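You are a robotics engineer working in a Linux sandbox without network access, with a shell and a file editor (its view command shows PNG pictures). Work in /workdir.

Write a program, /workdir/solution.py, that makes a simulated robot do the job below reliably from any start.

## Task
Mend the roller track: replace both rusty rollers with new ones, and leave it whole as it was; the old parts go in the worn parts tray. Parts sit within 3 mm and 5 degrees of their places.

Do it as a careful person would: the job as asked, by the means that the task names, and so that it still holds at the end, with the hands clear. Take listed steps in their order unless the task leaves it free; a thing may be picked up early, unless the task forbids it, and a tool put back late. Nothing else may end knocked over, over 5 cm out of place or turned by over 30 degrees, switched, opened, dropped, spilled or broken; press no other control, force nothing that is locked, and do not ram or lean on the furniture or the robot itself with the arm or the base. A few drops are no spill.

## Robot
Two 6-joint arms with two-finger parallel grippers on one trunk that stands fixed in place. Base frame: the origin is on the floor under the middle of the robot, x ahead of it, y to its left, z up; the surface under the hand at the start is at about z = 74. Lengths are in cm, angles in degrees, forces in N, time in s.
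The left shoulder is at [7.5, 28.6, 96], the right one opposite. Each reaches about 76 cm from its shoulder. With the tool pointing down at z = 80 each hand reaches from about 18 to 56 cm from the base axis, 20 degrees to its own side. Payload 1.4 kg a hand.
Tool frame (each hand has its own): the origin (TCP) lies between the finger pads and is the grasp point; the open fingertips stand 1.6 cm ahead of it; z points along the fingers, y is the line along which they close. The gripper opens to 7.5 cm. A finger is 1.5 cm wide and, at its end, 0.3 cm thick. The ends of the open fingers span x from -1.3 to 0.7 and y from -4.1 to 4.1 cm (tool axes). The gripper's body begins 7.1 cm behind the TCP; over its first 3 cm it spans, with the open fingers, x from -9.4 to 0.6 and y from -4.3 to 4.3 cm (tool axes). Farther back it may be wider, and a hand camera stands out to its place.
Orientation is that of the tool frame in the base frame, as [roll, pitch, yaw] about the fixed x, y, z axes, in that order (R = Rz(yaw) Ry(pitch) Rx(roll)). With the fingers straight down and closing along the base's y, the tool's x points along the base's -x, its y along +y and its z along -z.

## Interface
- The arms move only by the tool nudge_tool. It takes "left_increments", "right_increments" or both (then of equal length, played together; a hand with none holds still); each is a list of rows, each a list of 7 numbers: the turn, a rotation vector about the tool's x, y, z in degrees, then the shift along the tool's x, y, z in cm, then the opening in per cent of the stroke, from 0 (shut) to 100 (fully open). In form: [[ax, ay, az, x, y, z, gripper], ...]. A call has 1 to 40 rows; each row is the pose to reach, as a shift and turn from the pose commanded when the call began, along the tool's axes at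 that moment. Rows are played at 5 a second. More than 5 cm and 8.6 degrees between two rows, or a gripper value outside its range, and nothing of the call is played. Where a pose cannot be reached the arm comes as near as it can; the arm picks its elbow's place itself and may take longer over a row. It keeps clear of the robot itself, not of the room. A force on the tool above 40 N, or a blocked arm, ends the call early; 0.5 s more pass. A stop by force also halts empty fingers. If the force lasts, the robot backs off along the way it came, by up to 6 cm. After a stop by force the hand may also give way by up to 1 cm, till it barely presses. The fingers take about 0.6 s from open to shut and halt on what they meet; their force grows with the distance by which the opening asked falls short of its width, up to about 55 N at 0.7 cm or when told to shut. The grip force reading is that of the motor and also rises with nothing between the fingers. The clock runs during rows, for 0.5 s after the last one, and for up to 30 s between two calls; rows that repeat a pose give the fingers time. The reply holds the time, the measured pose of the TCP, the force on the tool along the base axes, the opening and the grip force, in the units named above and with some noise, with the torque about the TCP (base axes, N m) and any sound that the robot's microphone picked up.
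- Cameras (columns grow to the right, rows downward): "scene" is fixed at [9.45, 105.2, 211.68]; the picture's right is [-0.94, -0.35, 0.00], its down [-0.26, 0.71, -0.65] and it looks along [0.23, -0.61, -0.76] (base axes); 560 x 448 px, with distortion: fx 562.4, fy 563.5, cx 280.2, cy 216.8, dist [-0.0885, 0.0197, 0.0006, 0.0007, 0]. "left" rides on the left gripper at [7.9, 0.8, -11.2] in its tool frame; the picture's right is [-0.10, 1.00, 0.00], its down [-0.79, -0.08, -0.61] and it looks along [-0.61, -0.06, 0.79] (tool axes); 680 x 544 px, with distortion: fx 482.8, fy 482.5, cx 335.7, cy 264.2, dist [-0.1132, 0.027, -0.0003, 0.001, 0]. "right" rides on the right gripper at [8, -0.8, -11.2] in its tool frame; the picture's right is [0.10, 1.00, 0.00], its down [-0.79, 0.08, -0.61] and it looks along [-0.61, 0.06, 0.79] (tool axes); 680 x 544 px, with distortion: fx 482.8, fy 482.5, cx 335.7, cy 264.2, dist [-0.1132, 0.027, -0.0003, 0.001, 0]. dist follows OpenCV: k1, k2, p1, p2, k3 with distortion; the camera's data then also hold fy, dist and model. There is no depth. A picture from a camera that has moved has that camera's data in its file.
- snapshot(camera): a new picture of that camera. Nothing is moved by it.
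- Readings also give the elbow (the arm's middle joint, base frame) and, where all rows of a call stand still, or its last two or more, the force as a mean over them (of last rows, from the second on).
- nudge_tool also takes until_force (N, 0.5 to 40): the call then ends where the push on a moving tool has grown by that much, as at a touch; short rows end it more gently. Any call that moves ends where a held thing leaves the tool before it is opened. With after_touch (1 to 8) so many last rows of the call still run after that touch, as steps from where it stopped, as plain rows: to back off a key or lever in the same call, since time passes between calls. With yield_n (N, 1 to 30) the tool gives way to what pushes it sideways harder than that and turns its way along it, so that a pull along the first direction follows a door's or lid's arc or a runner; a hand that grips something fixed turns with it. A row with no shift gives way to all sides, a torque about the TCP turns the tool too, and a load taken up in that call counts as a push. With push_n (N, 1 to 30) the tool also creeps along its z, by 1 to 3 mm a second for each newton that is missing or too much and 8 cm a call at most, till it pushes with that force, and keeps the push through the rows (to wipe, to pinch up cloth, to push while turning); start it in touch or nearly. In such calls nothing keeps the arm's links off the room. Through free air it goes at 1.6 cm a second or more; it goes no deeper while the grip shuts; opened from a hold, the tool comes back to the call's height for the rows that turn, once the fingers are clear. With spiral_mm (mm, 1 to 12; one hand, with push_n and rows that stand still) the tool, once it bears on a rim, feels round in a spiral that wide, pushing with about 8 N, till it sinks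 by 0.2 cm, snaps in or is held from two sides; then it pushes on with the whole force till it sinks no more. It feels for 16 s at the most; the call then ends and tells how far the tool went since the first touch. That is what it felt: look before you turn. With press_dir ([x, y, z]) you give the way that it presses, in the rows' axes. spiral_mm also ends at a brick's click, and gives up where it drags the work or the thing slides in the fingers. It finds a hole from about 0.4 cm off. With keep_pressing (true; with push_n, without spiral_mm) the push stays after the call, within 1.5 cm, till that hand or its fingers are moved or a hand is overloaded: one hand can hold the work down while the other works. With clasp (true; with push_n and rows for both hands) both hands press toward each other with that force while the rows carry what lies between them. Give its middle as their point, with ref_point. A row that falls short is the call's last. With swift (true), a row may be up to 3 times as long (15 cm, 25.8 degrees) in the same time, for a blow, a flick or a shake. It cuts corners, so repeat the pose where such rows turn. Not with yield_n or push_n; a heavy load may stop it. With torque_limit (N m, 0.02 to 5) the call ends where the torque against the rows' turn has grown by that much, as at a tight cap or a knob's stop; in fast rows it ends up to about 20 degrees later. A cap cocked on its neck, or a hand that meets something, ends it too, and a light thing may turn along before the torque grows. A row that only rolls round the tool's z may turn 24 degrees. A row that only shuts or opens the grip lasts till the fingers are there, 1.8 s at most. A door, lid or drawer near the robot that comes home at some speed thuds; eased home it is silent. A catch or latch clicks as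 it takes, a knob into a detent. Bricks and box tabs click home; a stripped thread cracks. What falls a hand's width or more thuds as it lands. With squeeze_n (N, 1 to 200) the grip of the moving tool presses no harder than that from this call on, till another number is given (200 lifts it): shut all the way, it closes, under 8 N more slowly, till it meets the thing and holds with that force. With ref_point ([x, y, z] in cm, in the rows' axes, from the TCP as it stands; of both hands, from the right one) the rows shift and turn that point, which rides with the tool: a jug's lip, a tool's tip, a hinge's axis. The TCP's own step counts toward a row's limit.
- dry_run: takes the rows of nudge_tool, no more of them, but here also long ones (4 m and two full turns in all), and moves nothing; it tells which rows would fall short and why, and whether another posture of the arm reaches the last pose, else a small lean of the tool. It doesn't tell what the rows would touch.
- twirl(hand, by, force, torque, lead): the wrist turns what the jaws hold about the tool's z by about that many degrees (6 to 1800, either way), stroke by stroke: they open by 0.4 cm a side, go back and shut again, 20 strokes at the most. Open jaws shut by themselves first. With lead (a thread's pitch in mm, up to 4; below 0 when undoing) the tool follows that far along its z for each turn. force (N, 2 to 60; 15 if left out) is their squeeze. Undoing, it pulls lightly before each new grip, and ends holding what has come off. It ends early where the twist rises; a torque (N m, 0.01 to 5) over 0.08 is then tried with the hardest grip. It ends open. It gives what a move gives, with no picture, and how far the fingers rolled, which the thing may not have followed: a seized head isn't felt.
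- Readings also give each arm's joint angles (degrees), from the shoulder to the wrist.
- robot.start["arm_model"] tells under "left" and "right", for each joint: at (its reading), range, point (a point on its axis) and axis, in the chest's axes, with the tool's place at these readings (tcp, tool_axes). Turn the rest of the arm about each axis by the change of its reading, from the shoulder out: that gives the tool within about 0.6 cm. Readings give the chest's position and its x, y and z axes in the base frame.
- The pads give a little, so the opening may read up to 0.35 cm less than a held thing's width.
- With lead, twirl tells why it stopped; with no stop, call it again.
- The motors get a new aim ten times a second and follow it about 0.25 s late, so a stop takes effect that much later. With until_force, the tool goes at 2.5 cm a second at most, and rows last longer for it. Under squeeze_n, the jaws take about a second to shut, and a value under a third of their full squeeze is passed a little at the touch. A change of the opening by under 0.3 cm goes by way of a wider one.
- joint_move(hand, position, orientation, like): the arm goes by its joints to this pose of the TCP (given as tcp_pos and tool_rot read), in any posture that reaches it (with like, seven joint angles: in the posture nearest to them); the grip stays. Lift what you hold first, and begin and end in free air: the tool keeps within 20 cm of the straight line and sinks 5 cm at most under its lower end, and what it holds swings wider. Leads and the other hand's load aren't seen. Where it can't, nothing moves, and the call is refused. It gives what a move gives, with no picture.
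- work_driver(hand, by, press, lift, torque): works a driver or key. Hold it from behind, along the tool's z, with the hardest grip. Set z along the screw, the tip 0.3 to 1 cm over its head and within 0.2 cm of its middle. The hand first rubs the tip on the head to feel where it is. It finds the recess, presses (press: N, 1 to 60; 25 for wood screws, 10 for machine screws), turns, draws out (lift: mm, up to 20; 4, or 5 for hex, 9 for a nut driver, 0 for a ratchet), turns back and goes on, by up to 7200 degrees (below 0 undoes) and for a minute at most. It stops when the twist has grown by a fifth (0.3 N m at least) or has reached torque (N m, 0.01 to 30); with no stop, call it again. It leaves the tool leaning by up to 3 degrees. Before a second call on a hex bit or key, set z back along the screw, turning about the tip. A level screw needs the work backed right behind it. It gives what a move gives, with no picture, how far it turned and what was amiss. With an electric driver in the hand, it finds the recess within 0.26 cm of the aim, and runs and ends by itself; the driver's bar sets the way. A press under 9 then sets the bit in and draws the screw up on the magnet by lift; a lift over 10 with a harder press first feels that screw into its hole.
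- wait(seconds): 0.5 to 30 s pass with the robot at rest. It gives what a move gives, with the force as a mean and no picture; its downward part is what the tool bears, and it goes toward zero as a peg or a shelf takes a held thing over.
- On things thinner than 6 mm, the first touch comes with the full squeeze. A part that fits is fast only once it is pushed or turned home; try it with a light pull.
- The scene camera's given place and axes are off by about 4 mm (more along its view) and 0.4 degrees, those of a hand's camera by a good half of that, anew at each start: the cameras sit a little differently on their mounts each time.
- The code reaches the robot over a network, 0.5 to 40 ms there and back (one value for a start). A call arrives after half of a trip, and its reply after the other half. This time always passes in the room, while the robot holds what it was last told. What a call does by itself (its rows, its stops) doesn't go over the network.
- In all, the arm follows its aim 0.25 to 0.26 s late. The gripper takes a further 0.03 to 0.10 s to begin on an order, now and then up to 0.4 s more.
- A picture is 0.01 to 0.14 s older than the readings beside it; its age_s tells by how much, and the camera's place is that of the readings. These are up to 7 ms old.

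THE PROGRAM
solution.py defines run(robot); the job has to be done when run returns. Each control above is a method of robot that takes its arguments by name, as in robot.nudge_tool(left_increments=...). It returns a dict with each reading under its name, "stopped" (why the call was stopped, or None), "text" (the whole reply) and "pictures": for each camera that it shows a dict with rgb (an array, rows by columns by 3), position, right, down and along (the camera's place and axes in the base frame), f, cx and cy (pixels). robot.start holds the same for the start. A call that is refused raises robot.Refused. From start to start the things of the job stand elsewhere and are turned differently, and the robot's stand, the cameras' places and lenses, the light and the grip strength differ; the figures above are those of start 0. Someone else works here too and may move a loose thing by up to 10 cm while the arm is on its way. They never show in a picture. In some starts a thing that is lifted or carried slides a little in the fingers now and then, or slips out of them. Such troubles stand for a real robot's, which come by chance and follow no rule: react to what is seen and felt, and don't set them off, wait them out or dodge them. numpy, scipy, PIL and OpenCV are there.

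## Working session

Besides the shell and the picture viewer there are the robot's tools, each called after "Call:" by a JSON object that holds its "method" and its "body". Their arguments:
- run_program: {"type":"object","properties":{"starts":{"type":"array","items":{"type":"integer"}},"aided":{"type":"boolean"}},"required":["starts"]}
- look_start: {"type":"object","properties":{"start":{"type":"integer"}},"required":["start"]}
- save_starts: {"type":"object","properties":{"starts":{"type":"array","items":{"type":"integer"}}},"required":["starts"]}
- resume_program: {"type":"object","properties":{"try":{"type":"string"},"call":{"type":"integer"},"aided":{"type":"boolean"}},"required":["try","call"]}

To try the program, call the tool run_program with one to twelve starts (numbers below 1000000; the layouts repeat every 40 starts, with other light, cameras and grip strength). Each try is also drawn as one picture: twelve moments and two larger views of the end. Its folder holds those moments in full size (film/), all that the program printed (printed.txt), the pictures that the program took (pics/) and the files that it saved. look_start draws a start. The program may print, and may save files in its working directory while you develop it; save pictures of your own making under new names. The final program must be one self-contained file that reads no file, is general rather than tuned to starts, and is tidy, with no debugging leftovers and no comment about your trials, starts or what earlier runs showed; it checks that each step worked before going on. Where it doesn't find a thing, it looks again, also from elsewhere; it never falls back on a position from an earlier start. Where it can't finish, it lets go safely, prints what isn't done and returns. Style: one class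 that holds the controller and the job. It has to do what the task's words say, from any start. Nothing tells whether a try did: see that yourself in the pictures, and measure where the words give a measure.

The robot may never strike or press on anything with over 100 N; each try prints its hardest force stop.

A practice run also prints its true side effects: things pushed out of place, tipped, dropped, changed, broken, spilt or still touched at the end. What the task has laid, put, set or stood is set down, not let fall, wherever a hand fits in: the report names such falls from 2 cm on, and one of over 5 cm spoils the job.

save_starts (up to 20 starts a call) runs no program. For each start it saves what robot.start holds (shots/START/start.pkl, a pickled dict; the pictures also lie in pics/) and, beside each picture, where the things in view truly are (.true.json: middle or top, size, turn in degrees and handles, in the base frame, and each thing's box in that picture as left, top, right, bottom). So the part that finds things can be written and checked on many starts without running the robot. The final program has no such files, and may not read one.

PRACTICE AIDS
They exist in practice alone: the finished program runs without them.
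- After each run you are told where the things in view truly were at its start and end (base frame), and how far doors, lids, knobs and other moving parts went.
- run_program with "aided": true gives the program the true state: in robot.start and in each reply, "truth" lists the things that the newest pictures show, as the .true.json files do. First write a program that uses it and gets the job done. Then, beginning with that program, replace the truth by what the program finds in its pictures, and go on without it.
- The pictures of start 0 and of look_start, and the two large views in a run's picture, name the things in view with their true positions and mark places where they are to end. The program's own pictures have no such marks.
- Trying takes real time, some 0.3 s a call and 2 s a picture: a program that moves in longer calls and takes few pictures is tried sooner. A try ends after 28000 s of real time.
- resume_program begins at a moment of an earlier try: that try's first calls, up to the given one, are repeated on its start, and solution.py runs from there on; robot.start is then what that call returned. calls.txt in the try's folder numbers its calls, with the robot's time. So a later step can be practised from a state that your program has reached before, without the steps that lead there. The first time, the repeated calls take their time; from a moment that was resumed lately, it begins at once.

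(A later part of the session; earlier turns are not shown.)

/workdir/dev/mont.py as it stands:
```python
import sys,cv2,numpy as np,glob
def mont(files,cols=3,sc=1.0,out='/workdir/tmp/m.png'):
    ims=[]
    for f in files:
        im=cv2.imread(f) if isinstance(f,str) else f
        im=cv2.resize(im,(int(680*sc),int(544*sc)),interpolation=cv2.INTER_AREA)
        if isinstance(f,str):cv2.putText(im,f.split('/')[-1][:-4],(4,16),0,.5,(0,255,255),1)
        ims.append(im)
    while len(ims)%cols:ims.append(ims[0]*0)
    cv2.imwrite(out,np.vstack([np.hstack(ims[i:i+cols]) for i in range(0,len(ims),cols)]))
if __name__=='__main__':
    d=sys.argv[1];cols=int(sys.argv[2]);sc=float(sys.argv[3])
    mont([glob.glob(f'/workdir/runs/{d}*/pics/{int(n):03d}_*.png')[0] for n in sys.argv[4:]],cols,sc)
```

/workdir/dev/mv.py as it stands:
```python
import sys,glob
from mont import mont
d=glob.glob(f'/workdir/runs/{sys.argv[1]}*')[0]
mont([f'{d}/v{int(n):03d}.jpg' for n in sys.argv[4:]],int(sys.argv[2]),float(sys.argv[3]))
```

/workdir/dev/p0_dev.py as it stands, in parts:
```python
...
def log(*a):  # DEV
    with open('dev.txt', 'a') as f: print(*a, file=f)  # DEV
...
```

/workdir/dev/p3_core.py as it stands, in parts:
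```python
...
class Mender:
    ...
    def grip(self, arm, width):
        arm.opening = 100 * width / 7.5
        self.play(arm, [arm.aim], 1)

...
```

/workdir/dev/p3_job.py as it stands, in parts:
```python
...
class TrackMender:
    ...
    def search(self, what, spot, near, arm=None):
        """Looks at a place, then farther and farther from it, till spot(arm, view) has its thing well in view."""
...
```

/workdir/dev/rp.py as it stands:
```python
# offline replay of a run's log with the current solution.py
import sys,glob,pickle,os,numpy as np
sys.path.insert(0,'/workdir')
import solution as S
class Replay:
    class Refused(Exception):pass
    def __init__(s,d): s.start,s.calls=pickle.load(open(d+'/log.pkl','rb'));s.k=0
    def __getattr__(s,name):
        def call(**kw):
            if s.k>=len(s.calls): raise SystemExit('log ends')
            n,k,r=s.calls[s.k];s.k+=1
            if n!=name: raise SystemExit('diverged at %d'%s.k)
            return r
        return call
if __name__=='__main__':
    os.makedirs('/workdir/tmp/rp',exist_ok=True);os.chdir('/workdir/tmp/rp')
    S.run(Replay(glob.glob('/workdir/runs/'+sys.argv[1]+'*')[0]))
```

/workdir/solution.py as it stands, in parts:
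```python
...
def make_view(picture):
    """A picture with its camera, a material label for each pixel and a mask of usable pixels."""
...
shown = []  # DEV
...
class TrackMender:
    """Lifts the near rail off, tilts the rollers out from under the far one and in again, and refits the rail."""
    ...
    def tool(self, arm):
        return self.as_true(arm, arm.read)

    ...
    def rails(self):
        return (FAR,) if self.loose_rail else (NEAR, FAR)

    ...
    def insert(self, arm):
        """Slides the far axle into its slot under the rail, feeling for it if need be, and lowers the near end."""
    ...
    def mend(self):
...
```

```bash
cd /workdir/runs/009_start8; grep -n -B14 -A6 "STOPPED" dev.txt | cut -c1-200 | head -60; grep -v "^  move\|^  track\|^  part\|^  tray\|^  load\|search\|tips" dev.txt | cut -c1-140 | head -30; cat printed.txt | tail -12
```

```text
16-  move l t 21.3 at [ 25.88  42.06 100.1 ] off [-0.12  0.06  0.1  -0.08  0.16 -0.13] lag [ 0.21 -0.02  0.22 -0.38 -0.02  0.35] F [1.3, 0.2, 0.7] w 7.5
17-  move r t 23.2 at [ 31.8  -37.07  97.53] off [ 0.12  0.06  0.08 -0.04 -0.45 -0.06] lag [-0.13  0.19  0.01  0.25  0.05 -0.19] F [1.1, -0.8, 0.0] w 7.5
18-  tray 3 [ 1.93 -0.5   0.05 -1.69  0.64 -1.29] sup 0.94 93 [0.09 0.02 0.06 0.49 0.49 0.19]
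19-search the tray 3 (42, -40) [ 38.02 -37.28  74.05]
20-rust in tray 0.0 0
21-  scene [-0.29 -0.72 -0.81 -0.76  0.09  0.97] sup 0.59 980
22-  spot 2.768402469819809 [25.5  -0.5  75.18] -103.08100757046806 [  0.28 -16.12]
23-  spot 2.768402469819809 [25.5  -0.5  75.18] -103.08100757046806 [  0.28 -16.12]
24-PICK right 1 [32.67 -1.88 79.8 ] -103.08100757046806 [3.7 0.  0.9] -20.0
25-  move r t 28.6 at [31.6  -5.39 88.17] off [-0.23  0.09 -0.03 -0.22  0.04 -0.07] lag [-0.42  0.1  -0.18  0.01 -0.24 -0.45] F [-1.4, -0.8, 0.5] w 4.2
26-  track 4 [-0.23 -0.19  0.03 -0.5   0.24  0.23] sup 0.68 467
27-  move r t 30.1 at [31.8  -5.38 84.32] off [-0.03  0.1   0.02 -0.15 -0.11  0.27] lag [-0.23 -0.08  0.19 -0.13 -0.15  0.09] F [0.2, -0.4, 0.4] w 4.2
28-  track 5 [ 0.   -0.09 -0.   -0.06  0.02 -0.09] sup 0.66 399
29-  move r t 32.1 at [31.74 -5.48 80.64] off [-0.09  0.   -0.06 -0.37 -0.06  0.24] lag [-0.24 -0.11  0.04 -0.14 -0.29  0.09] F [-0.2, -0.6, 1.2] w 4.2
30:STOPPED t: 35.5
31-left_tcp_pos: [24.91, 42.14, 100.07]
32-left_tool_rot: [-177.3, -0.8, -154.9]
33-left_ft_force: [0.7, 0.5, -1.1]
34-left_mean force: [0.23, 0.75, 0.79]
35-left_torque: [0.02, 0.01, 0.0]
36-left_grip_width: 7.5
slots [7, 2, 7, 2, 7]
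rust in tray 0.0 0
  scene [-0.29 -0.72 -0.81 -0.76  0.09  0.97] sup 0.59 980
  spot 2.768402469819809 [25.5  -0.5  75.18] -103.08100757046806 [  0.28 -16.12]
  spot 2.768402469819809 [25.5  -0.5  75.18] -103.08100757046806 [  0.28 -16.12]
PICK right 1 [32.67 -1.88 79.8 ] -103.08100757046806 [3.7 0.  0.9] -20.0
STOPPED t: 35.5
left_tcp_pos: [24.91, 42.14, 100.07]
left_tool_rot: [-177.3, -0.8, -154.9]
left_ft_force: [0.7, 0.5, -1.1]
left_mean force: [0.23, 0.75, 0.79]
left_torque: [0.02, 0.01, 0.0]
left_grip_width: 7.5
left_finger_force: 0.1
left_joint angles: [-33.0, 0.3, 0.0, 99.8, 81.0, 87.5, -7.9]
left_elbow: [7.79, 31.18, 122.38]
right_tcp_pos: [32.12, -5.61, 84.68]
right_tool_rot: [176.9, 18.5, -103.7]
right_ft_force: [0.1, 0.0, -0.2]
right_mean force: [0.22, 0.58, -0.94]
right_torque: [-0.02, 0.0, 0.01]
right_grip_width: 0.0
right_finger_force: 44.3
right_joint angles: [40.9, 20.6, 0.0, 110.8, 35.2, 76.8, -34.4]
right_elbow: [14.49, -22.61, 120.7]
right joints allow a turn about the tool's z of: [160.0, -80.0]
chest position: [-0.0, -0.01, 96.01]
chest axes: [[1.0, 0.0, 0.0], [0.0, 1.0, 0.0], [0.0, 0.0, 1.0]]
heard: pop
stopped in row 7 (right hand): the held thing left the tool; the commanded pose is now the measured one
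Trouble: the right arm stopped: stopped in row 7 (right hand): the held thing left the tool; the commanded pose is now the measured one
Trouble: the rail was not found
Trouble: the rail was not found
Trouble: the rail was not found
Trouble: the rail was not found
Trouble: the rail was not found
Not done: the near rail is off
END 604.7 97 6
```

View /workdir/runs/009_start8/film.png

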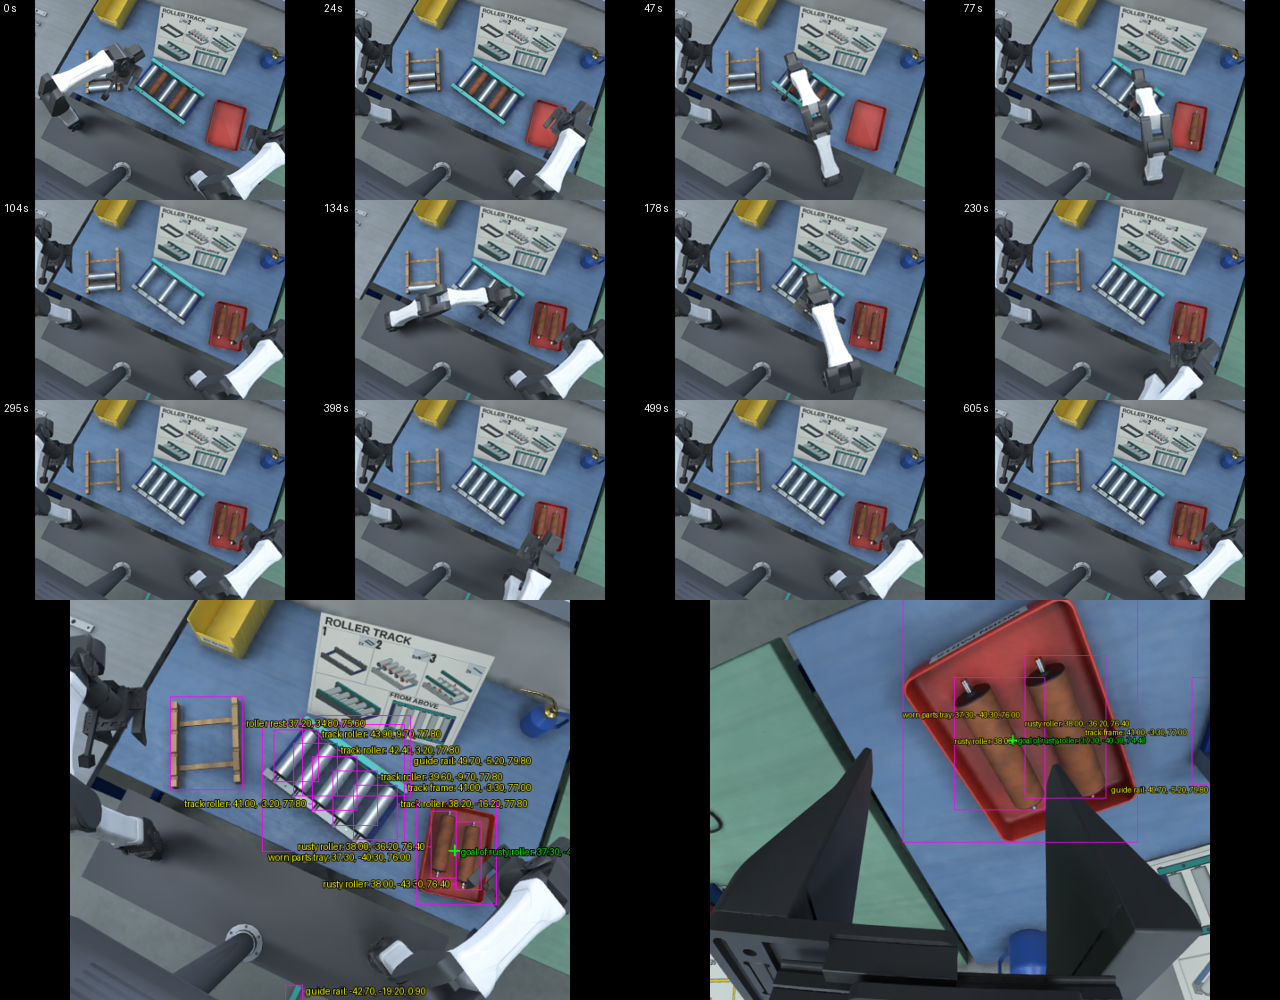

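```bash
cd /workdir/runs; cat > /workdir/dev/snd.py <<'EOF'
import pickle,glob,sys,re
for d in sorted(sum([glob.glob('/workdir/runs/'+a+'*') for a in sys.argv[1:]],[])):
    try: s,c=pickle.load(open(d+'/log.pkl','rb'))
    except Exception as e: continue
    out=[]
    for k,(n,kw,r) in enumerate(c):
        m=re.search('heard: (.*)',r.get('text',''))
        if m or r.get('stopped'): out.append((k+1,r.get('t'),m and m.group(1),(r.get('stopped') or '')[:60]))
    print(d.split('/')[-1],out)
EOF
python3 /workdir/dev/snd.py 00; ls 009_start8/film; head -30 009_start8/calls.txt | cut -c1-200
```

```text
006_start0 [(11, 16.7, 'pop', '')]
007_start0 [(12, 22.7, 'pop', ''), (316, 625.7, None, 'stopped in row 9 (right hand): the held thing left the tool;')]
007_start1 [(14, 24.5, 'pop', '')]
007_start2 [(14, 24.9, 'pop', '')]
008_start1 [(19, 36.7, 'pop', ''), (162, 286.0, 'snap', '')]
008_start3 [(21, 40.7, 'pop', '')]
009_start0 [(17, 37.0, 'pop', ''), (199, 369.2, 'snap', '')]
009_start10 [(17, 34.3, 'pop', ''), (116, 210.9, 'snap', '')]
009_start11 [(21, 41.5, 'pop', ''), (153, 280.9, 'snap', '')]
009_start12 [(19, 37.8, 'pop', ''), (143, 255.7, 'snap', '')]
009_start13 [(19, 40.0, 'pop', ''), (135, 237.0, 'snap', '')]
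009_start2 [(19, 38.1, 'pop', ''), (156, 300.5, 'snap', '')]
009_start4 [(21, 42.3, 'pop', ''), (123, 219.1, 'snap', ''), (125, 221.5, 'pop', ''), (131, 228.1, 'snap', ''), (133, 230.5, 'pop', ''), (139, 236.9, 'snap', ''), (141, 239.4, 'pop', ''), (147, 245.8, 'snap', ''), (149, 248.3, 'pop', ''), (154, 253.5, 'snap', ''), (157, 257.2, 'pop', ''), (163, 263.7, 'snap', ''), (165, 266.1, 'pop', ''), (172, 274.4, 'snap', ''), (174, 276.8, 'pop', ''), (180, 283.3, 'snap', ''), (182, 285.7, 'pop', ''), (189, 299.7, 'snap', ''), (191, 302.1, 'pop', ''), (197, 308.5, 'snap', ''), (199, 310.9, 'pop', ''), (205, 317.3, 'snap', ''), (207, 319.9, 'pop', ''), (213, 326.4, 'snap', ''), (215, 328.8, 'pop', ''), (222, 336.7, 'snap', ''), (224, 339.2, 'pop', ''), (230, 345.7, 'snap', ''), (232, 348.0, 'pop', ''), (238, 354.4, 'snap', ''), (240, 356.8, 'pop', ''), (246, 363.2, 'snap', ''), (248, 365.6, 'pop', ''), (254, 372.1, 'snap', ''), (256, 374.5, 'pop', ''), (262, 380.9, 'snap', ''), (264, 383.4, 'pop', ''), (271, 391.5, 'snap', ''), (273, 393.9, 'pop', ''), (279, 400.3, 'snap', ''), (281, 402.8, 'pop', ''), (287, 409.1, 'snap', ''), (289, 411.5, 'pop', ''), (295, 417.7, 'snap', ''), (297, 420.1, 'pop', ''), (303, 426.5, 'snap', ''), (305, 429.0, 'pop', ''), (311, 435.4, 'snap', ''), (313, 437.9, 'pop', ''), (320, 446.0, 'snap', ''), (322, 448.5, 'pop', ''), (328, 454.9, 'snap', ''), (330, 457.3, 'pop', ''), (336, 463.7, 'snap', ''), (338, 466.2, 'pop', ''), (344, 472.6, 'snap', ''), (346, 475.0, 'pop', ''), (352, 481.5, 'snap', ''), (354, 483.9, 'pop', ''), (360, 490.5, 'snap', ''), (362, 492.9, 'pop', ''), (369, 501.1, 'snap', ''), (371, 503.6, 'pop', ''), (377, 509.9, 'snap', ''), (379, 512.3, 'pop', ''), (385, 518.6, 'snap', ''), (387, 521.1, 'pop', ''), (393, 527.4, 'snap', ''),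 (395, 529.9, 'pop', ''), (401, 536.3, 'snap', ''), (403, 538.8, 'pop', ''), (409, 544.9, 'snap', ''), (411, 547.4, 'pop', '')]
009_start5 [(17, 35.1, 'pop', '')]
009_start6 [(21, 41.7, 'pop', '')]
009_start7 [(21, 40.5, 'pop', ''), (137, 239.8, 'snap', '')]
009_start8 [(17, 35.5, 'pop', 'stopped in row 7 (right hand): the held thing left the tool;'), (27, 55.2, 'thud, thud', '')]
009_start9 [(17, 35.1, 'pop', ''), (116, 207.3, 'snap', '')]
00_0s.png
01_24s.png
02_47s.png
03_77s.png
04_104s.png
05_134s.png
06_178s.png
07_230s.png
08_295s.png
09_398s.png
10_499s.png
11_605s.png
1 3.5 s nudge_tool
2 6.8 s nudge_tool
3 6.8 s snapshot
4 11.4 s nudge_tool
5 15.4 s nudge_tool
6 15.4 s snapshot
7 21.3 s nudge_tool
8 23.2 s nudge_tool
9 23.2 s snapshot
10 23.6 s snapshot
11 28.6 s nudge_tool
12 28.6 s snapshot
13 30.1 s nudge_tool
14 30.1 s snapshot
15 32.1 s nudge_tool
16 33.4 s nudge_tool
17 35.5 s nudge_tool
18 39.6 s nudge_tool
19 39.6 s snapshot
20 41.2 s nudge_tool
21 41.2 s snapshot
22 43.1 s nudge_tool
23 44.4 s nudge_tool
24 46.7 s nudge_tool
25 48.4 s nudge_tool
26 50.1 s nudge_tool
27 55.2 s nudge_tool
28 55.2 s snapshot
29 58.7 s nudge_tool
30 60.3 s nudge_tool
```

```bash
cd /workdir/dev; python3 - <<'EOF'
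from mont import mont
d='/workdir/runs/009_start8/'
mont([d+'v005.jpg',d+'v006.jpg',d+'v007.jpg',d+'film/02_47s.png',d+'v008.jpg','/workdir/runs/009_start4/v039.jpg'],3,0.75)
EOF
grep -A12 "^stopped in row" /workdir/runs/009_start8/dev.txt | cut -c1-200
```

```text
stopped in row 7 (right hand): the held thing left the tool; the commanded pose is now the measured one
TROUBLE the right arm stopped: stopped in row 7 (right hand): the held thing left the tool; the commanded pose is now the measured one
PICK right 2 [42.76  2.55 77.8 ] 166.91899242953195 [0.  0.  0.3] -29.999999999999996
  move r t 39.6 at [42.67  2.42 85.48] off [-0.09 -0.13 -0.12 -0.11  0.24  0.24] lag [ 0.08  0.16 -0.52  0.24  0.17  0.31] F [-1.4, -2.5, 0.4] w 6.28
  track 6 [ 0.43  0.22 -0.18 -0.04 -0.85 -0.14] sup 0.83 403
  move r t 41.2 at [42.67  2.59 81.63] off [-0.1   0.04 -0.07  0.11  0.04 -0.06] lag [-0.08  0.05 -0.25  0.16  0.07 -0.19] F [-0.3, 0.9, 1.0] w 6.28
  track 7 [ 0.01 -0.02 -0.01  0.08  0.02  0.06] sup 0.75 270
  move r t 43.1 at [42.68  2.64 78.05] off [-0.08  0.09 -0.05  0.04  0.02 -0.22] lag [-0.15 -0.14  0.15 -0.16 -0.06 -0.4 ] F [0.4, 0.4, 0.3] w 6.28
  move r t 46.7 at [42.81  2.29 79.89] off [ 0.06 -0.26 -0.24 -0.6  -0.16 -0.15] lag [ 0.08 -0.15 -0.26  0.14 -0.56  0.04] F [-2.4, -2.1, -2.2] w 3.92
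  move r t 48.4 at [40.7   2.81 79.88] off [ 0.05 -0.23 -0.35 -0.48 -0.08 -0.11] lag [ 0.09 -0.25 -0.34  0.33 -0.41  0.05] F [1.9, 1.8, -4.3] w 3.92
  move r t 50.1 at [40.54  2.59 83.71] off [-0.12 -0.45 -0.42 -0.89  0.31 -0.15] lag [ 0.13 -0.1  -0.78  0.05 -0.44  0.08] F [0.4, 0.0, -4.6] w 3.92
  move r t 55.2 at [ 38.15 -41.14  83.89] off [-0.19 -0.   -0.    0.18  0.43 -0.09] lag [ 0.12  0.04  0.07 -0.57 -0.    0.01] F [-0.6, 0.7, -1.6] w 3.92
  load 8 [0.2  0.01 0.04] -28.4 sup 0.63 64 [0.03 0.01 0.02 0.01 0.11 0.09]
```

View /workdir/tmp/m.png

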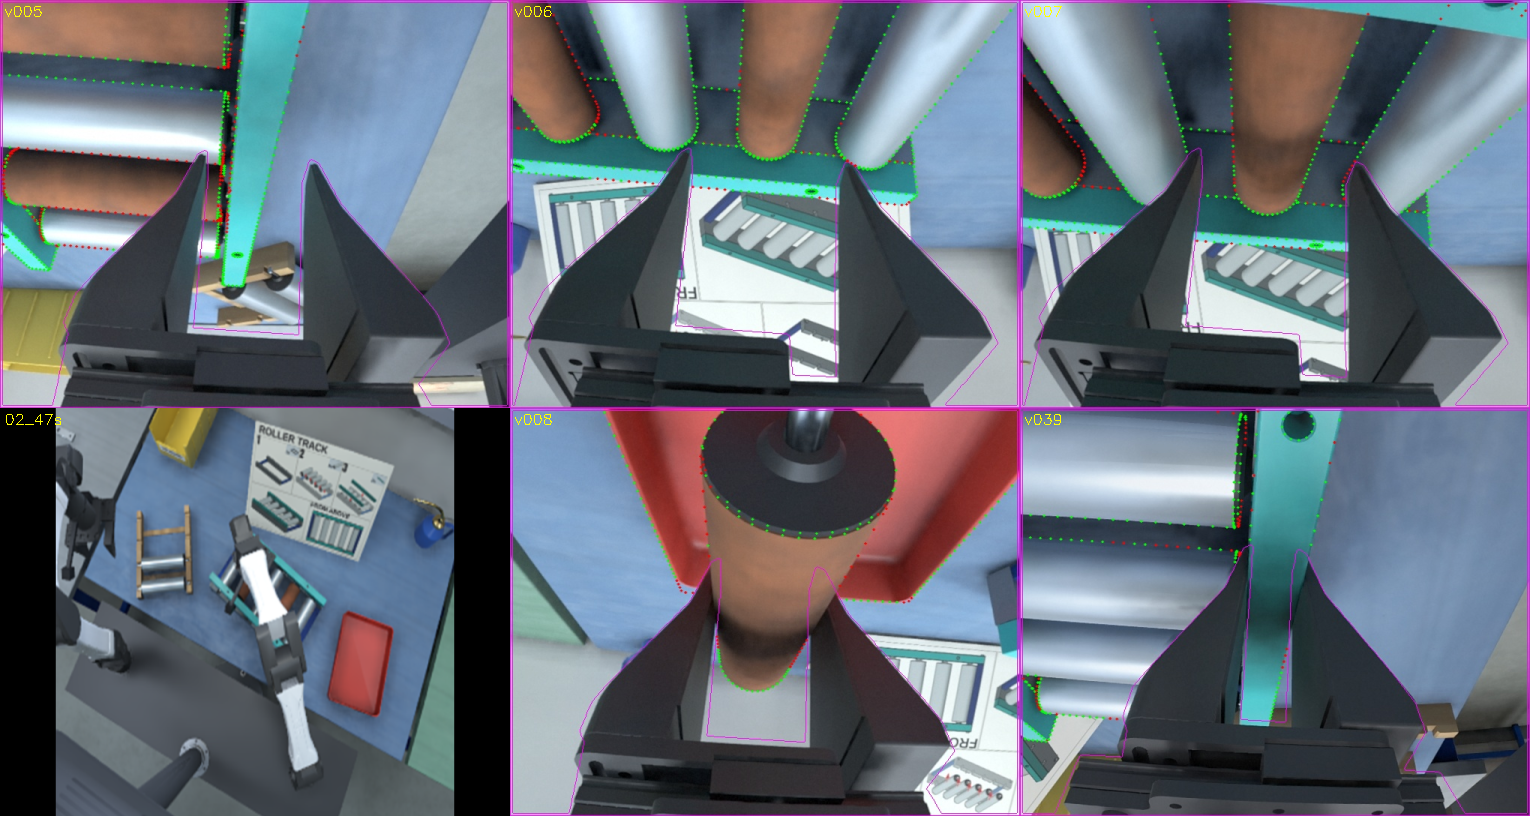

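```bash
cd /workdir/runs; for d in 009_*; do echo -n "$d "; stat -c '%y' $d/dev.txt | cut -c12-19; done | sort -k2; grep -B8 "STOPPED" 007_start0/dev.txt | cut -c1-170 | tail -12; echo; grep -v "^  move\|^  track\|^  tray\|^  load\|tips\|sits" 009_start2/dev.txt | cut -c1-150 | sed -n '14,80p'
```

```text
009_start6 02:03:00
009_start9 02:04:29
009_start10 02:05:02
009_start13 02:05:05
009_start7 02:05:13
009_start5 02:05:16
009_start11 02:06:17
009_start12 02:06:29
009_start2 02:07:38
009_start0 02:08:51
009_start8 02:12:52
009_start4 02:16:45

search the tray 11 [ 40.17 -40.54] [ 40.48 -40.63  74.04]
rust in tray 60.5 1
PICK right 2 [ 33.43 -12.8   77.8 ] 176.98981788354186 [0.  0.  0.3] -29.999999999999996
search the tray 15 [ 39.99 -40.39] [ 40.05 -40.75  74.17]
rust in tray 122.0 2
  part 16 [66.71 14.51 76.07] [-0.29 -0.99 -0.53 -4.03  9.   -3.18] sup 0.47 68 [0.5  0.41 0.38 0.01 0.68 0.57]
  part 16 [33.84 26.24 76.58] [-0.16  0.24 -0.02  0.44  0.21 -4.7 ] sup 0.84 121 [0.05 0.06 0.16 0.01 1.04 0.47]
  part 16 [63.43 13.2  77.19] [ 1.93 -0.8   0.59 -1.29  0.68  3.81] sup 0.63 55 [0.22 0.76 0.51 0.01 1.94 2.45]
search a roller 16 [40. 28.] [33.84 26.24 76.58]
option 3 left 12.0
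PICK left 7 [33.84 26.24 76.58] 111.29490946974282 [0.  0.  0.3] -29.999999999999996
  part 17 [34.49 25.76 76.52] [ 0.64 -0.48 -0.06 -0.65 -0.25  0.11] sup 1.00 76 [0.21 0.01 0.08 0.01 1.12 0.18]
  part 18 [34.44 25.63 76.52] [-0.05 -0.13 -0.   -0.03 -0.01 -0.23] sup 0.99 72 [0.21 0.01 0.04 0.01 0.57 0.13]
  part 23 [ 33.53 -12.72  77.78] [ 0.1   0.09 -0.02  0.    0.04 -0.1 ] sup 1.00 76 [0.16 0.01 0.05 0.01 0.67 0.15]
  part 24 [65.39 12.58 76.48] [ 0.39 -0.92 -0.12 -4.25  5.14  5.76] sup 0.40 60 [0.31 0.46 0.38 0.01 1.01 1.21]
  part 24 [ 59.23 -21.11  75.43] [ 0.23  1.39 -1.17 -1.73 -1.74  4.11] sup 0.44 67 [0.81 0.13 0.45 0.01 0.56 0.37]
  part 24 [58.83 13.73 80.89] [-0.17 -1.77 -0.11 -5.44  6.51  6.27] sup 0.47 42 [0.43 0.5  0.41 0.01 2.   2.86]
  part 24 [62.39 18.25 79.8 ] [-1.11 -0.25 -1.2   1.24  8.31 -3.62] sup 0.40 70 [0.58 0.04 0.38 0.01 0.46 0.32]
  part 24 [ 53.75 -17.58  81.07] [-0.25 -1.08  0.07 -4.08 -4.19  2.93] sup 0.45 39 [0.93 0.13 0.53 0.01 1.83 0.51]
  part 24 [32.71  9.48 81.34] [-0.29  0.98  0.34 -0.    0.93 -0.91] sup 0.54 67 [0.09 0.26 0.37 0.01 0.76 0.52]
search a roller 24 [33.84 26.24] None
  part 25 [61.63 -0.07 76.41] [ 0.13  0.43 -0.19 -0.32 -0.6   1.2 ] sup 0.41 54 [0.95 0.08 0.48 0.01 1.36 0.54]
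  part 25 [27.51 23.36 76.28] [-0.49  0.36 -0.32 -0.5  -0.34 -5.09] sup 0.74 128 [0.1  0.09 0.19 0.01 0.74 0.39]
  part 25 [54.29  0.42 75.7 ] [-1.21  0.42 -0.9  -1.12  0.45  0.65] sup 0.87 20 [1.3  0.9  0.49 0.01 2.05 3.4 ]
  part 25 [35.5  5.  76.6] [0. 0. 0. 0. 0. 0.] sup 0.00 0 [1.3  1.3  0.78 0.01 3.9  3.9 ]
search a roller 25 (28, 33) [27.51 23.36 76.28]
  part 26 [ 34.5 -15.5  76.6] [0. 0. 0. 0. 0. 0.] sup 0.00 0 [1.3  1.3  0.78 0.01 3.9  3.9 ]
  part 26 [33.84 -9.2  76.61] [-0.16 -0.2   0.01 -0.01 -0.14  2.57] sup 0.44 12 [0.52 0.87 0.62 0.01 3.5  3.14]
  part 26 [62.43  1.31 76.07] [ 0.43  1.81 -0.53  0.6   1.    1.12] sup 0.41 72 [0.79 0.05 0.4  0.01 0.5  0.4 ]
  part 26 [32.3  -7.53 80.98] [ 2.8   0.97 -0.02 -0.2  -3.72 -1.81] sup 0.45 26 [0.34 0.72 0.53 0.01 0.98 1.35]
  part 26 [55.9  13.99 81.06] [-0.1  -2.01  0.06 -5.57  8.9   5.48] sup 0.49 89 [0.34 0.39 0.26 0.01 0.45 0.88]
  part 26 [63.92 -3.76 80.31] [-4.08 -0.76 -0.69  0.98  2.09 -3.99] sup 0.46 78 [0.68 0.08 0.28 0.01 0.61 0.33]
search a roller 26 [27.51 23.36] None
  part 27 [62.6   8.4  77.25] [ 2.6   1.9   0.65 -5.35  1.37  0.26] sup 0.55 48 [0.29 0.6  0.44 0.01 1.88 2.3 ]
  part 27 [63.    1.68 75.66] [ 0.    2.18 -0.94  5.19  5.35  1.63] sup 0.34 60 [0.6  0.07 0.38 0.01 0.45 0.31]
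  part 27 [58.17  5.92 80.62] [ 0.17  1.92 -0.38  2.79  3.    4.25] sup 0.29 51 [0.54 0.05 0.34 0.01 0.55 0.29]
  part 27 [66.7  -0.25 80.93] [ 0.7   1.25 -0.07 -2.75 -6.58 -7.22] sup 0.46 85 [0.52 0.15 0.27 0.01 0.47 0.25]
  part 27 [58.04 12.53 81.49] [ 3.04  2.03  0.49 -3.75  0.95 -0.79] sup 0.63 55 [0.25 0.52 0.39 0.01 1.65 2.03]
search a roller 27 (46, 33) None
  part 28 [ 68.55 -27.43  75.24] [ 0.55  1.57 -1.36 -0.69 -0.82 -3.69] sup 0.36 53 [0.92 0.08 0.38 0.01 0.8  0.49]
  part 28 [35.5 -8.5 76.6] [0. 0. 0. 0. 0. 0.] sup 0.00 0 [1.3  1.3  0.78 0.01 3.9  3.9 ]
  part 28 [ 63.93 -23.87  75.3 ] [ 0.43  1.63 -1.3  -1.26 -1.74 -0.16] sup 0.59 90 [0.7  0.1  0.32 0.01 0.73 0.45]
  part 28 [ 61.88 -20.6   80.47] [-1.62  3.4  -0.53 -3.64 -4.95 -0.06] sup 0.53 71 [0.77 0.12 0.37 0.01 1.53 0.64]
  part 28 [62.45 17.67 80.54] [ 1.45 -0.83 -0.46 -0.6  -4.28 -0.8 ] sup 0.44 53 [0.64 0.05 0.48 0.01 1.96 0.39]
  part 28 [28.63 -2.59 81.22] [-2.37  0.91  0.22 -0.02  4.51 -2.58] sup 0.45 39 [0.14 0.37 0.25 0.01 0.63 1.35]
  part 28 [ 57.42 -17.47  79.09] [-1.58  3.03 -1.91 -1.66 -2.27 -0.69] sup 0.58 89 [0.6  0.09 0.29 0.01 0.69 0.4 ]
  part 28 [33.1   8.32 79.09] [ 1.6  -0.18 -1.91  0.02  3.8  -0.54] sup 0.40 59 [0.18 0.16 0.23 0.01 0.69 0.67]
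  part 28 [ 67.95 -25.79  80.27] [ 0.45  1.71 -0.73  0.09  0.1  -5.03] sup 0.59 37 [1.13 0.09 0.51 0.01 3.02 0.75]
search a roller 28 (28, 11) None
  part 29 [63.3   7.72 77.52] [ 2.3   0.72  0.92 -4.26  1.07 -1.66] sup 0.58 63 [0.15 0.5  0.4  0.01 1.76 2.1 ]
  part 29 [64.25 -1.08 76.46] [ 0.25 -0.08 -0.14 -0.24 -0.38 -3.42] sup 0.32 59 [0.53 0.04 0.36 0.01 0.61 0.33]
  part 29 [57.9  10.88 82.3 ] [ 1.4   1.38  1.3  -3.45  1.12 -2.78] sup 0.66 61 [0.12 0.38 0.31 0.01 1.79 2.16]
  part 29 [59.22 -0.44 81.05] [-0.78 -1.94  0.05 -0.81 -1.5  -0.42] sup 0.47 85 [0.42 0.04 0.28 0.01 0.51 0.29]
search a roller 29 (46, 11) None
search a roller 30 (28, 55) None
search a roller 31 (46, 55) None
  part 32 [34.48  7.71 76.06] [-2.02  0.21 -0.54 -0.04 -0.56 -0.36] sup 0.89 34 [0.43 0.55 0.67 0.01 2.96 2.41]
  part 32 [31.71 64.24 77.14] [ 2.21 -0.26  0.54  5.73 -5.16 -2.22] sup 0.42 36 [0.92 0.59 0.39 0.01 0.7  1.17]
  part 32 [ 63.61 -18.71  76.81] [-0.39 -1.71  0.21 -0.22 -3.21  2.75] sup 0.53 72 [0.41 0.07 0.34 0.01 1.14 0.39]
  part 32 [33.07  4.75 79.75] [ 0.07  1.25 -1.25  0.25  3.96  2.61] sup 0.93 66 [0.36 0.44 0.53 0.01 2.26 1.88]
  part 32 [ 29.26 -18.23  82.47] [-1.24  1.77  1.47 -0.05 -0.97 -0.02] sup 0.48 66 [0.04 0.03 0.14 0.01 0.58 0.26]
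  part 32 [32.84 -7.4  79.22] [-0.66  1.1  -1.78  0.38  5.37  2.65] sup 0.72 92 [0.12 0.11 0.25 0.01 0.73 0.4 ]
  part 32 [28.91 54.59 81.29] [-0.59  0.09  0.29  1.92 -1.98 -3.7 ] sup 0.38 24 [0.89 0.66 0.39 0.01 1.63 1.5 ]
  part 32 [ 29.66 -13.6   81.74] [-0.34  0.4   0.74 -0.03 -0.43  0.7 ] sup 0.52 68 [0.05 0.06 0.19 0.01 0.66 0.31]
  part 32 [30.37 56.6  81.13] [ 2.37 -0.9   0.13  0.3  -0.15 -4.64] sup 0.20 19 [1.14 0.12 0.36 0.01 0.71 0.91]
search a roller 32 (28, -11) None
  part 33 [57.7  49.15 76.1 ] [ 0.7  -0.85 -0.5   2.22 -1.08  0.9 ] sup 0.21 28 [0.95 0.14 0.47 0.01 2.14 1.05]grep: 007_start0/dev.txt: No such file or directory
```

```bash
cd /workdir/runs; for d in 009_* 008*; do echo "== $d"; grep "^PICK.* 7 \|tips\|holes" $d/dev.txt | grep -v holes | python3 -c "
import sys,re
rows=[]
for l in sys.stdin:
    if l.startswith('PICK'): print(' ',l.split()[1],l.split()[-1][:5]); continue
    v=[float(x) for x in re.findall(r'-?\d+\.?\d*',l)]
    if v[1]<7.2: print('\n     pre %5.2f %4.2f %4.2f'%tuple(v[:3]),end=' ->')
    else: print(' | %5.2f %4.2f %4.2f'%tuple(v[:3]),end='')
print()
" | grep -v "^$"; done | cut -c1-150
```

```text
== 009_start0
  left -29.9
  left -29.9
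  right -29.9
     pre  0.09 6.52 4.64 -> |  0.09 7.92 3.59 | -0.07 7.87 3.69
     pre  0.14 6.49 4.83 -> |  0.12 7.83 3.35 | -0.07 7.88 3.70
     pre -0.01 6.54 4.82 -> |  0.24 7.97 3.62 | -0.07 7.89 3.75
     pre  0.08 6.62 4.76 -> |  0.10 7.86 3.37 | -0.07 8.28 3.86
     pre  0.04 6.53 4.81 -> |  0.16 7.85 3.30 | -0.07 7.86 3.63
     pre  0.01 6.53 4.55 -> |  0.21 7.90 3.34 | -0.04 8.34 3.81 | -0.03 9.17 3.77  left -29.9
     pre -0.29 6.50 4.06 -> | -0.20 8.82 3.83 |  0.02 8.72 3.78 | -0.08 9.15 3.78
== 009_start10
  left -29.9
     pre -0.08 6.50 4.59 -> | -0.11 8.80 3.86 | -0.02 8.65 3.88 |  0.08 9.17 3.79  left -29.9
     pre -0.07 6.49 4.56 -> | -0.14 7.81 3.44 | -0.01 8.66 4.01 |  0.07 9.05 3.79
== 009_start11
  left -29.9
  right -29.9
     pre  0.13 6.35 4.60 -> | -0.07 7.84 3.33 | -0.01 7.86 3.58
     pre  0.03 6.42 4.76 -> | -0.16 7.86 3.40 | -0.06 8.62 4.00 |  0.01 9.17 3.77  right -29.9
     pre  0.03 6.39 4.52 -> |  0.16 7.89 3.39 | -0.06 8.62 3.99 |  0.03 9.04 3.78
== 009_start12
  left -29.9
  right -29.9
     pre  0.37 6.56 4.48 -> |  0.07 8.79 3.96 | -0.06 8.60 3.95 | -0.04 9.17 3.80  left -29.9
     pre  0.13 6.46 4.69 -> | -0.15 8.23 3.77 | -0.00 8.81 3.73 | -0.06 9.08 3.95
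== 009_start13
  left -29.9
  right -29.9
     pre  0.26 6.74 4.68 -> |  0.12 8.73 3.94 | -0.07 8.59 3.90 |  0.01 9.19 3.77  left -35.0
     pre -0.05 6.45 4.27 -> | -0.31 8.81 3.80 | -0.07 8.59 3.81 | -0.05 9.11 3.76
== 009_start2
  left -29.9
     pre  0.14 6.43 4.47 -> | -0.11 7.97 3.54 | -0.08 8.70 3.93 | -0.09 9.18 3.78  left -12.0
     pre  0.10 6.11 4.39 -> | -0.18 8.55 3.79 | -0.04 8.54 3.81 | -0.05 9.17 3.81
== 009_start4
  right -29.9
     pre  0.23 6.47 4.59 -> |  0.00 8.69 3.85 |  0.02 8.65 3.78 |  0.08 9.01 3.77  right -29.9
     pre  0.34 6.48 4.66 -> |  0.16 8.70 3.88 | -0.06 8.61 3.79 |  0.02 9.12 3.76
== 009_start5
  left -35.0
     pre -0.03 6.80 4.88 -> | -0.22 9.01 3.71 | -0.02 8.81 3.80 | -0.10 9.25 3.75  left -29.9
     pre -0.02 6.51 4.34 -> | -0.16 8.04 3.47 |  0.05 8.49 3.92 | -0.06 9.16 3.77
== 009_start6
  left -35.0
== 009_start7
  left -29.9
  right -29.9
     pre  0.14 6.46 4.57 -> |  0.07 8.80 3.79 | -0.05 8.72 3.77 |  0.02 9.03 3.78  left -35.0
     pre -0.46 6.30 3.64 -> | -0.22 8.93 3.98 |  0.00 8.78 3.97 | -0.03 9.21 3.86
== 009_start8
  left -29.9
     pre  0.06 6.35 4.49 -> | -0.17 8.80 3.87 |  0.06 8.68 3.81 | -0.02 9.12 3.76  left -12.0
     pre  0.11 6.48 4.49 -> | -0.13 8.65 3.85 |  0.08 8.76 3.93 | -0.01 9.15 3.71
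== 009_start9
  left -35.0
     pre -0.12 6.67 4.08 -> | -0.20 8.13 3.69 | -0.02 8.36 4.08 | -0.10 9.17 3.77  left -12.0
     pre -0.15 6.65 4.64 -> | -0.32 8.85 3.89 |  0.03 8.69 3.90 | -0.05 9.19 3.77
== 008_start1
  left -29.9
     pre -0.27 6.52 4.45 -> | -0.16 8.01 3.63 | -0.01 7.87 3.70
     pre -0.26 6.54 4.61 -> | -0.08 8.76 3.95 |  0.03 8.66 3.91 | -0.01 9.17 3.79  left -29.9
     pre  0.19 6.20 4.52 -> |  0.03 7.92 3.64 | -0.01 7.88 3.69
     pre -0.05 6.53 4.62 -> | -0.11 7.92 3.54 | -0.01 7.88 3.68
     pre -0.12 6.58 4.71 -> | -0.12 8.66 3.87 |  0.01 8.61 3.83 |  0.00 9.01 3.78
== 008_start3
  left -29.9
  right -29.9
     pre -0.06 6.63 4.47 -> |  0.06 7.87 3.38 | -0.06 8.45 3.88 |  0.02 9.15 3.79  left -29.9
  right -29.9
     pre  0.24 6.69 4.66 -> |  0.19 8.94 3.83 | -0.00 8.78 3.81 |  0.03 9.10 3.83
```

```bash
cd /workdir/runs; grep -n -B12 "STOPPED" 007_start0/printed.txt | cut -c1-170 | tail -14; echo; grep -A14 "^PICK right 1" 009_start5/dev.txt | tail -1; grep -n "holes" -B1 009_start5/dev.txt | cut -c1-200 | tail -12; cd ../dev; python3 mv.py 009_start2 3 0.7 16 24 25 26 27 28
```

```text
523-  track 108 [-0.02  0.04 -0.1  -0.06  0.03  0.03] sup 0.73 224
524-  load [ 0.53 -0.02  0.55  0.   -2.69 -0.12] sup 0.41 13 [0.05 0.04 0.03 0.01 0.27 0.32] (-2.2, -15)
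525-  tips [  0.12   6.39   4.78   0.02 -11.34   8.89]
526-  move r t 612.5 at [ 48.25 -14.38  80.18] off [-0.7  -0.02  0.25 -0.23  1.38  0.12] lag [-0.2   0.76 -0.   -2.16  0.21 -0.19] F [-5.3, -0.9, 1.5] w 3.86
527-  tips [ 0.01  8.15  4.03  0.03 -9.48  8.55]
528-  move r t 619.3 at [ 48.25 -14.42  80.17] off [-0.6  -0.06  0.24  0.13  1.29  0.51] lag [ 0.08  0.76 -0.11 -1.77  0.79  0.27] F [-4.0, -0.9, 0.6] w 3.86
529-  track 109 [ 0.11 -0.3  -0.06  0.01 -0.01 -0.28] sup 0.79 203
530-  load [-0.28 -0.02  0.32 -0.   -0.35 -0.2 ] sup 0.34 12 [0.05 0.03 0.03 0.01 0.26 0.24] (-2.2, -15)
531-  tips [-0.38  7.98  4.04 -0.1  -9.65  8.55]
532-  move r t 621.7 at [ 47.47 -14.13  80.56] off [ 0.63  0.24  0.52  0.83 -1.32  0.09] lag [0.14 0.3  0.32 0.93 0.37 0.07] F [3.1, 0.3, -2.9] w 3.86
533-  move r t 623.5 at [ 46.83 -14.3   83.93] off [-0.02  0.07  0.    0.25 -0.01  0.12] lag [ 0.01  0.07 -0.12  0.16  0.26  0.01] F [0.5, 0.3, -3.9] w 3.86
534-Trouble: the roller does not go into its slot
535:STOPPED t: 625.7

  move r t 210.3 at [33.71 -8.17 81.37] off [-0.03 -0.07  0.04  0.37  0.08 -0.1 ] lag [ 0.23  0.26 -0.33  0.18  0.37  0.08] F [-1.3, 0.1, -0.6] w 1.87
177-  load 37 [3.24 0.01 0.64] -20.5 sup 0.87 59 [0.07 0.02 0.05 0.92 0.23 0.07]
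178:  holes [-0.04  0.21  2.95 -0.04 -0.13  2.85]
179-  move r t 210.3 at [33.71 -8.17 81.37] off [-0.03 -0.07  0.04  0.37  0.08 -0.1 ] lag [ 0.23  0.26 -0.33  0.18  0.37  0.08] F [-1.3, 0.1, -0.6] w 1.87
180:  holes [ 0.05 -0.02  1.03  0.05 -0.06  0.89]
181-  move r t 211.6 at [33.76 -8.13 81.04] off [ 0.02 -0.03  0.11  0.52  0.3  -0.34] lag [ 0.34  0.17 -0.03 -0.07  0.6  -0.08] F [-0.7, -0.3, 2.4] w 1.87
182:  holes [ 0.02  0.08  0.74  0.02 -0.03  0.54]
183-  move r t 219.2 at [33.79 -8.09 80.78] off [ 0.05  0.01 -0.15 -0.1   0.33 -0.46] lag [ 0.07 -0.46  0.3  -0.03  0.05 -0.42] F [-2.0, -0.2, -0.3] w 1.87
184:  holes [-0.    0.15  0.34 -0.   -0.01  0.35]
--
187-  load 38 [3.23 0.   0.63] -20.5 sup 0.97 66 [0.06 0.02 0.05 0.92 0.23 0.07]
188:  holes [-0.33  0.02 -0.18 -0.33 -0.02 -0.28]
```

View /workdir/tmp/m.png

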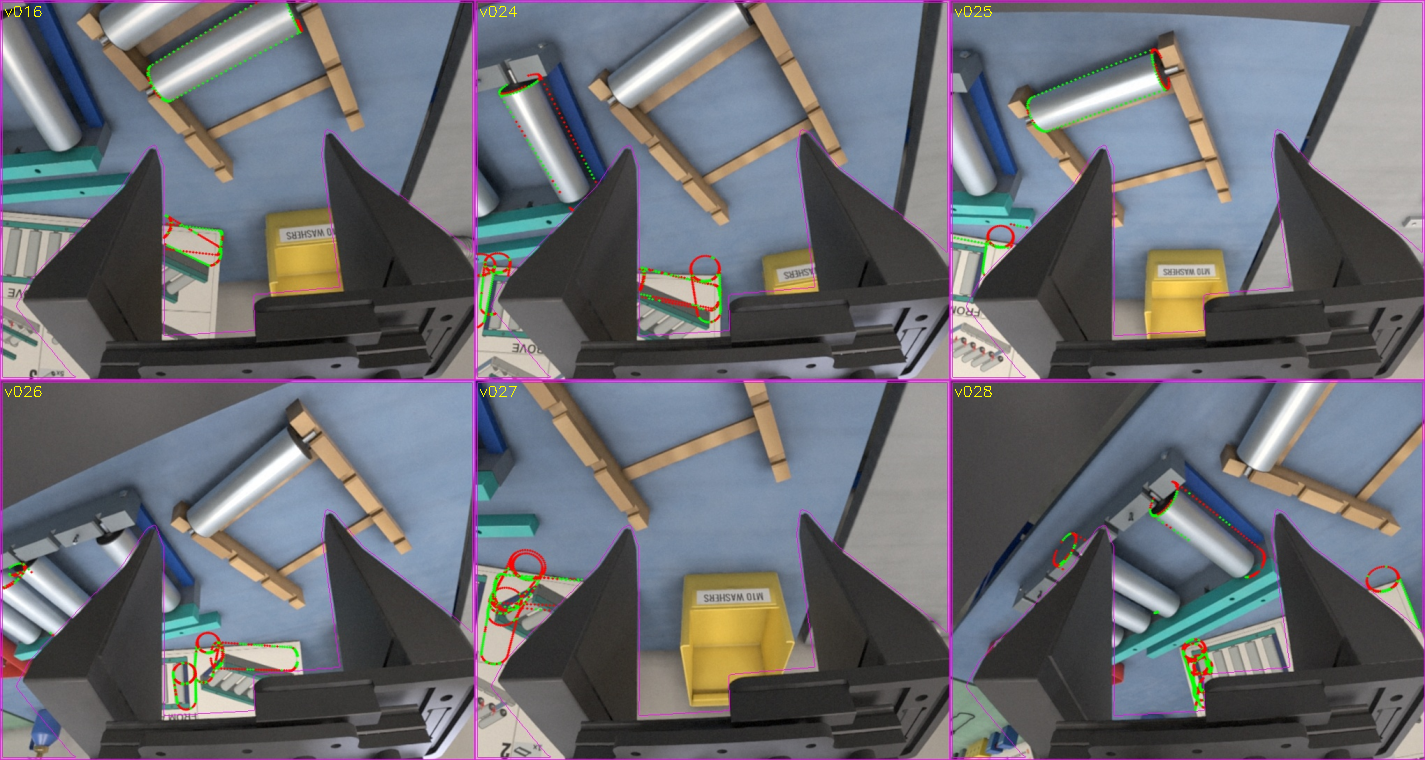

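```bash
cd /workdir/dev; cat > dump2.py <<'EOF'
# replay runs with the current solution.py and store each view with what was known then
import sys,glob,pickle,os,numpy as np,copy
sys.path.insert(0,'/workdir')
import solution as S
from rp import Replay
os.makedirs('/workdir/tmp/rp%d'%os.getpid(),exist_ok=True);os.chdir('/workdir/tmp/rp%d'%os.getpid())
for name in sys.argv[1:]:
    d=glob.glob('/workdir/runs/'+name)[0]
    S.shown.clear();ctx=[]
    old=S.TrackMender.look
    def look(self,arm):
        v=old(self,arm)
        ctx.append(dict(call=self.robot.k-1,arm=arm.name,track=copy.deepcopy(self.track),slots=copy.copy(self.slots),rails=self.rails(),
            load=arm.load and (arm.load.paint,arm.load.grip.copy()),tool=self.tool(arm),by=sys._getframe(1).f_code.co_name+'<'+sys._getframe(2).f_code.co_name+'<'+sys._getframe(3).f_code.co_name))
        return v
    S.TrackMender.look=look
    try: S.TrackMender(Replay(d)).mend()
    except SystemExit as e: print(e)
    S.TrackMender.look=old
    for c,v in zip(ctx,S.shown): c.update(T=v.T,free=np.packbits(v.free),clear=np.packbits(v.clear))
    pickle.dump(ctx,open(d+'/views.pkl','wb'));print(name,len(ctx),flush=True)
EOF
cat > vw.py <<'EOF'
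import sys,glob,pickle,numpy as np
sys.path.insert(0,'/workdir')
import solution as S
def views(name,want=lambda c:True):
    d=glob.glob('/workdir/runs/'+name)[0]
    st,calls=pickle.load(open(d+'/log.pkl','rb'))
    for k,c in enumerate(pickle.load(open(d+'/views.pkl','rb'))):
        c['n']=k+1
        if not want(c): continue
        v=S.make_view(calls[c['call']][2]['pictures'][c['arm']]);v.T=c['T']
        v.free,v.clear=(np.unpackbits(c[key]).reshape(v.label.shape) for key in('free','clear'))
        yield c,v
EOF
cp ../solution.py /workdir/dev/sol009.py
(OMP_NUM_THREADS=1 python3 dump2.py 009_start2 009_start0 009_start5 009_start6 009_start7 009_start9 009_start4 > /tmp/a.txt 2>&1 &
OMP_NUM_THREADS=1 python3 dump2.py 009_start10 009_start11 009_start12 009_start13 009_start8 > /tmp/b.txt 2>&1 & wait); grep "^009\|diverg\|Error" /tmp/a.txt /tmp/b.txt
```

```text
/tmp/a.txt:009_start2 56
/tmp/a.txt:009_start0 65
/tmp/a.txt:009_start5 40
/tmp/a.txt:009_start6 21
/tmp/a.txt:009_start7 44
/tmp/a.txt:009_start9 38
/tmp/a.txt:009_start4 145
/tmp/b.txt:009_start10 38
/tmp/b.txt:009_start11 50
/tmp/b.txt:009_start12 46
/tmp/b.txt:009_start13 43
/tmp/b.txt:009_start8 97
```

```bash
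cd /workdir/dev; cat > t20.py <<'EOF'
from vw import *
import cv2
ims=[]
for name,ns in (('009_start2',(24,26)),('009_start0',None),('009_start12',None),('009_start7',None),('009_start9',None)):
    L=list(views(name,(lambda c:c['n'] in ns) if ns else (lambda c:'search<' in c['by']+'<' and 'fetch_roller' in c['by'])))
    for c,v in L[:2 if ns else 1]:
        im=v.rgb[...,::-1].astype(np.uint8).copy()
        m=im//3
        m[v.steel]=(255,255,255);m[v.bench]=(120,60,0);m[v.label==S.WOOD]=(0,140,200);m[v.free==0]=0
        ims.append(cv2.resize(np.vstack([im,m]),None,fx=.4,fy=.4,interpolation=cv2.INTER_AREA))
cv2.imwrite('/workdir/tmp/m.png',np.hstack(ims))
EOF
python3 t20.py
```

```text
(no output)
```

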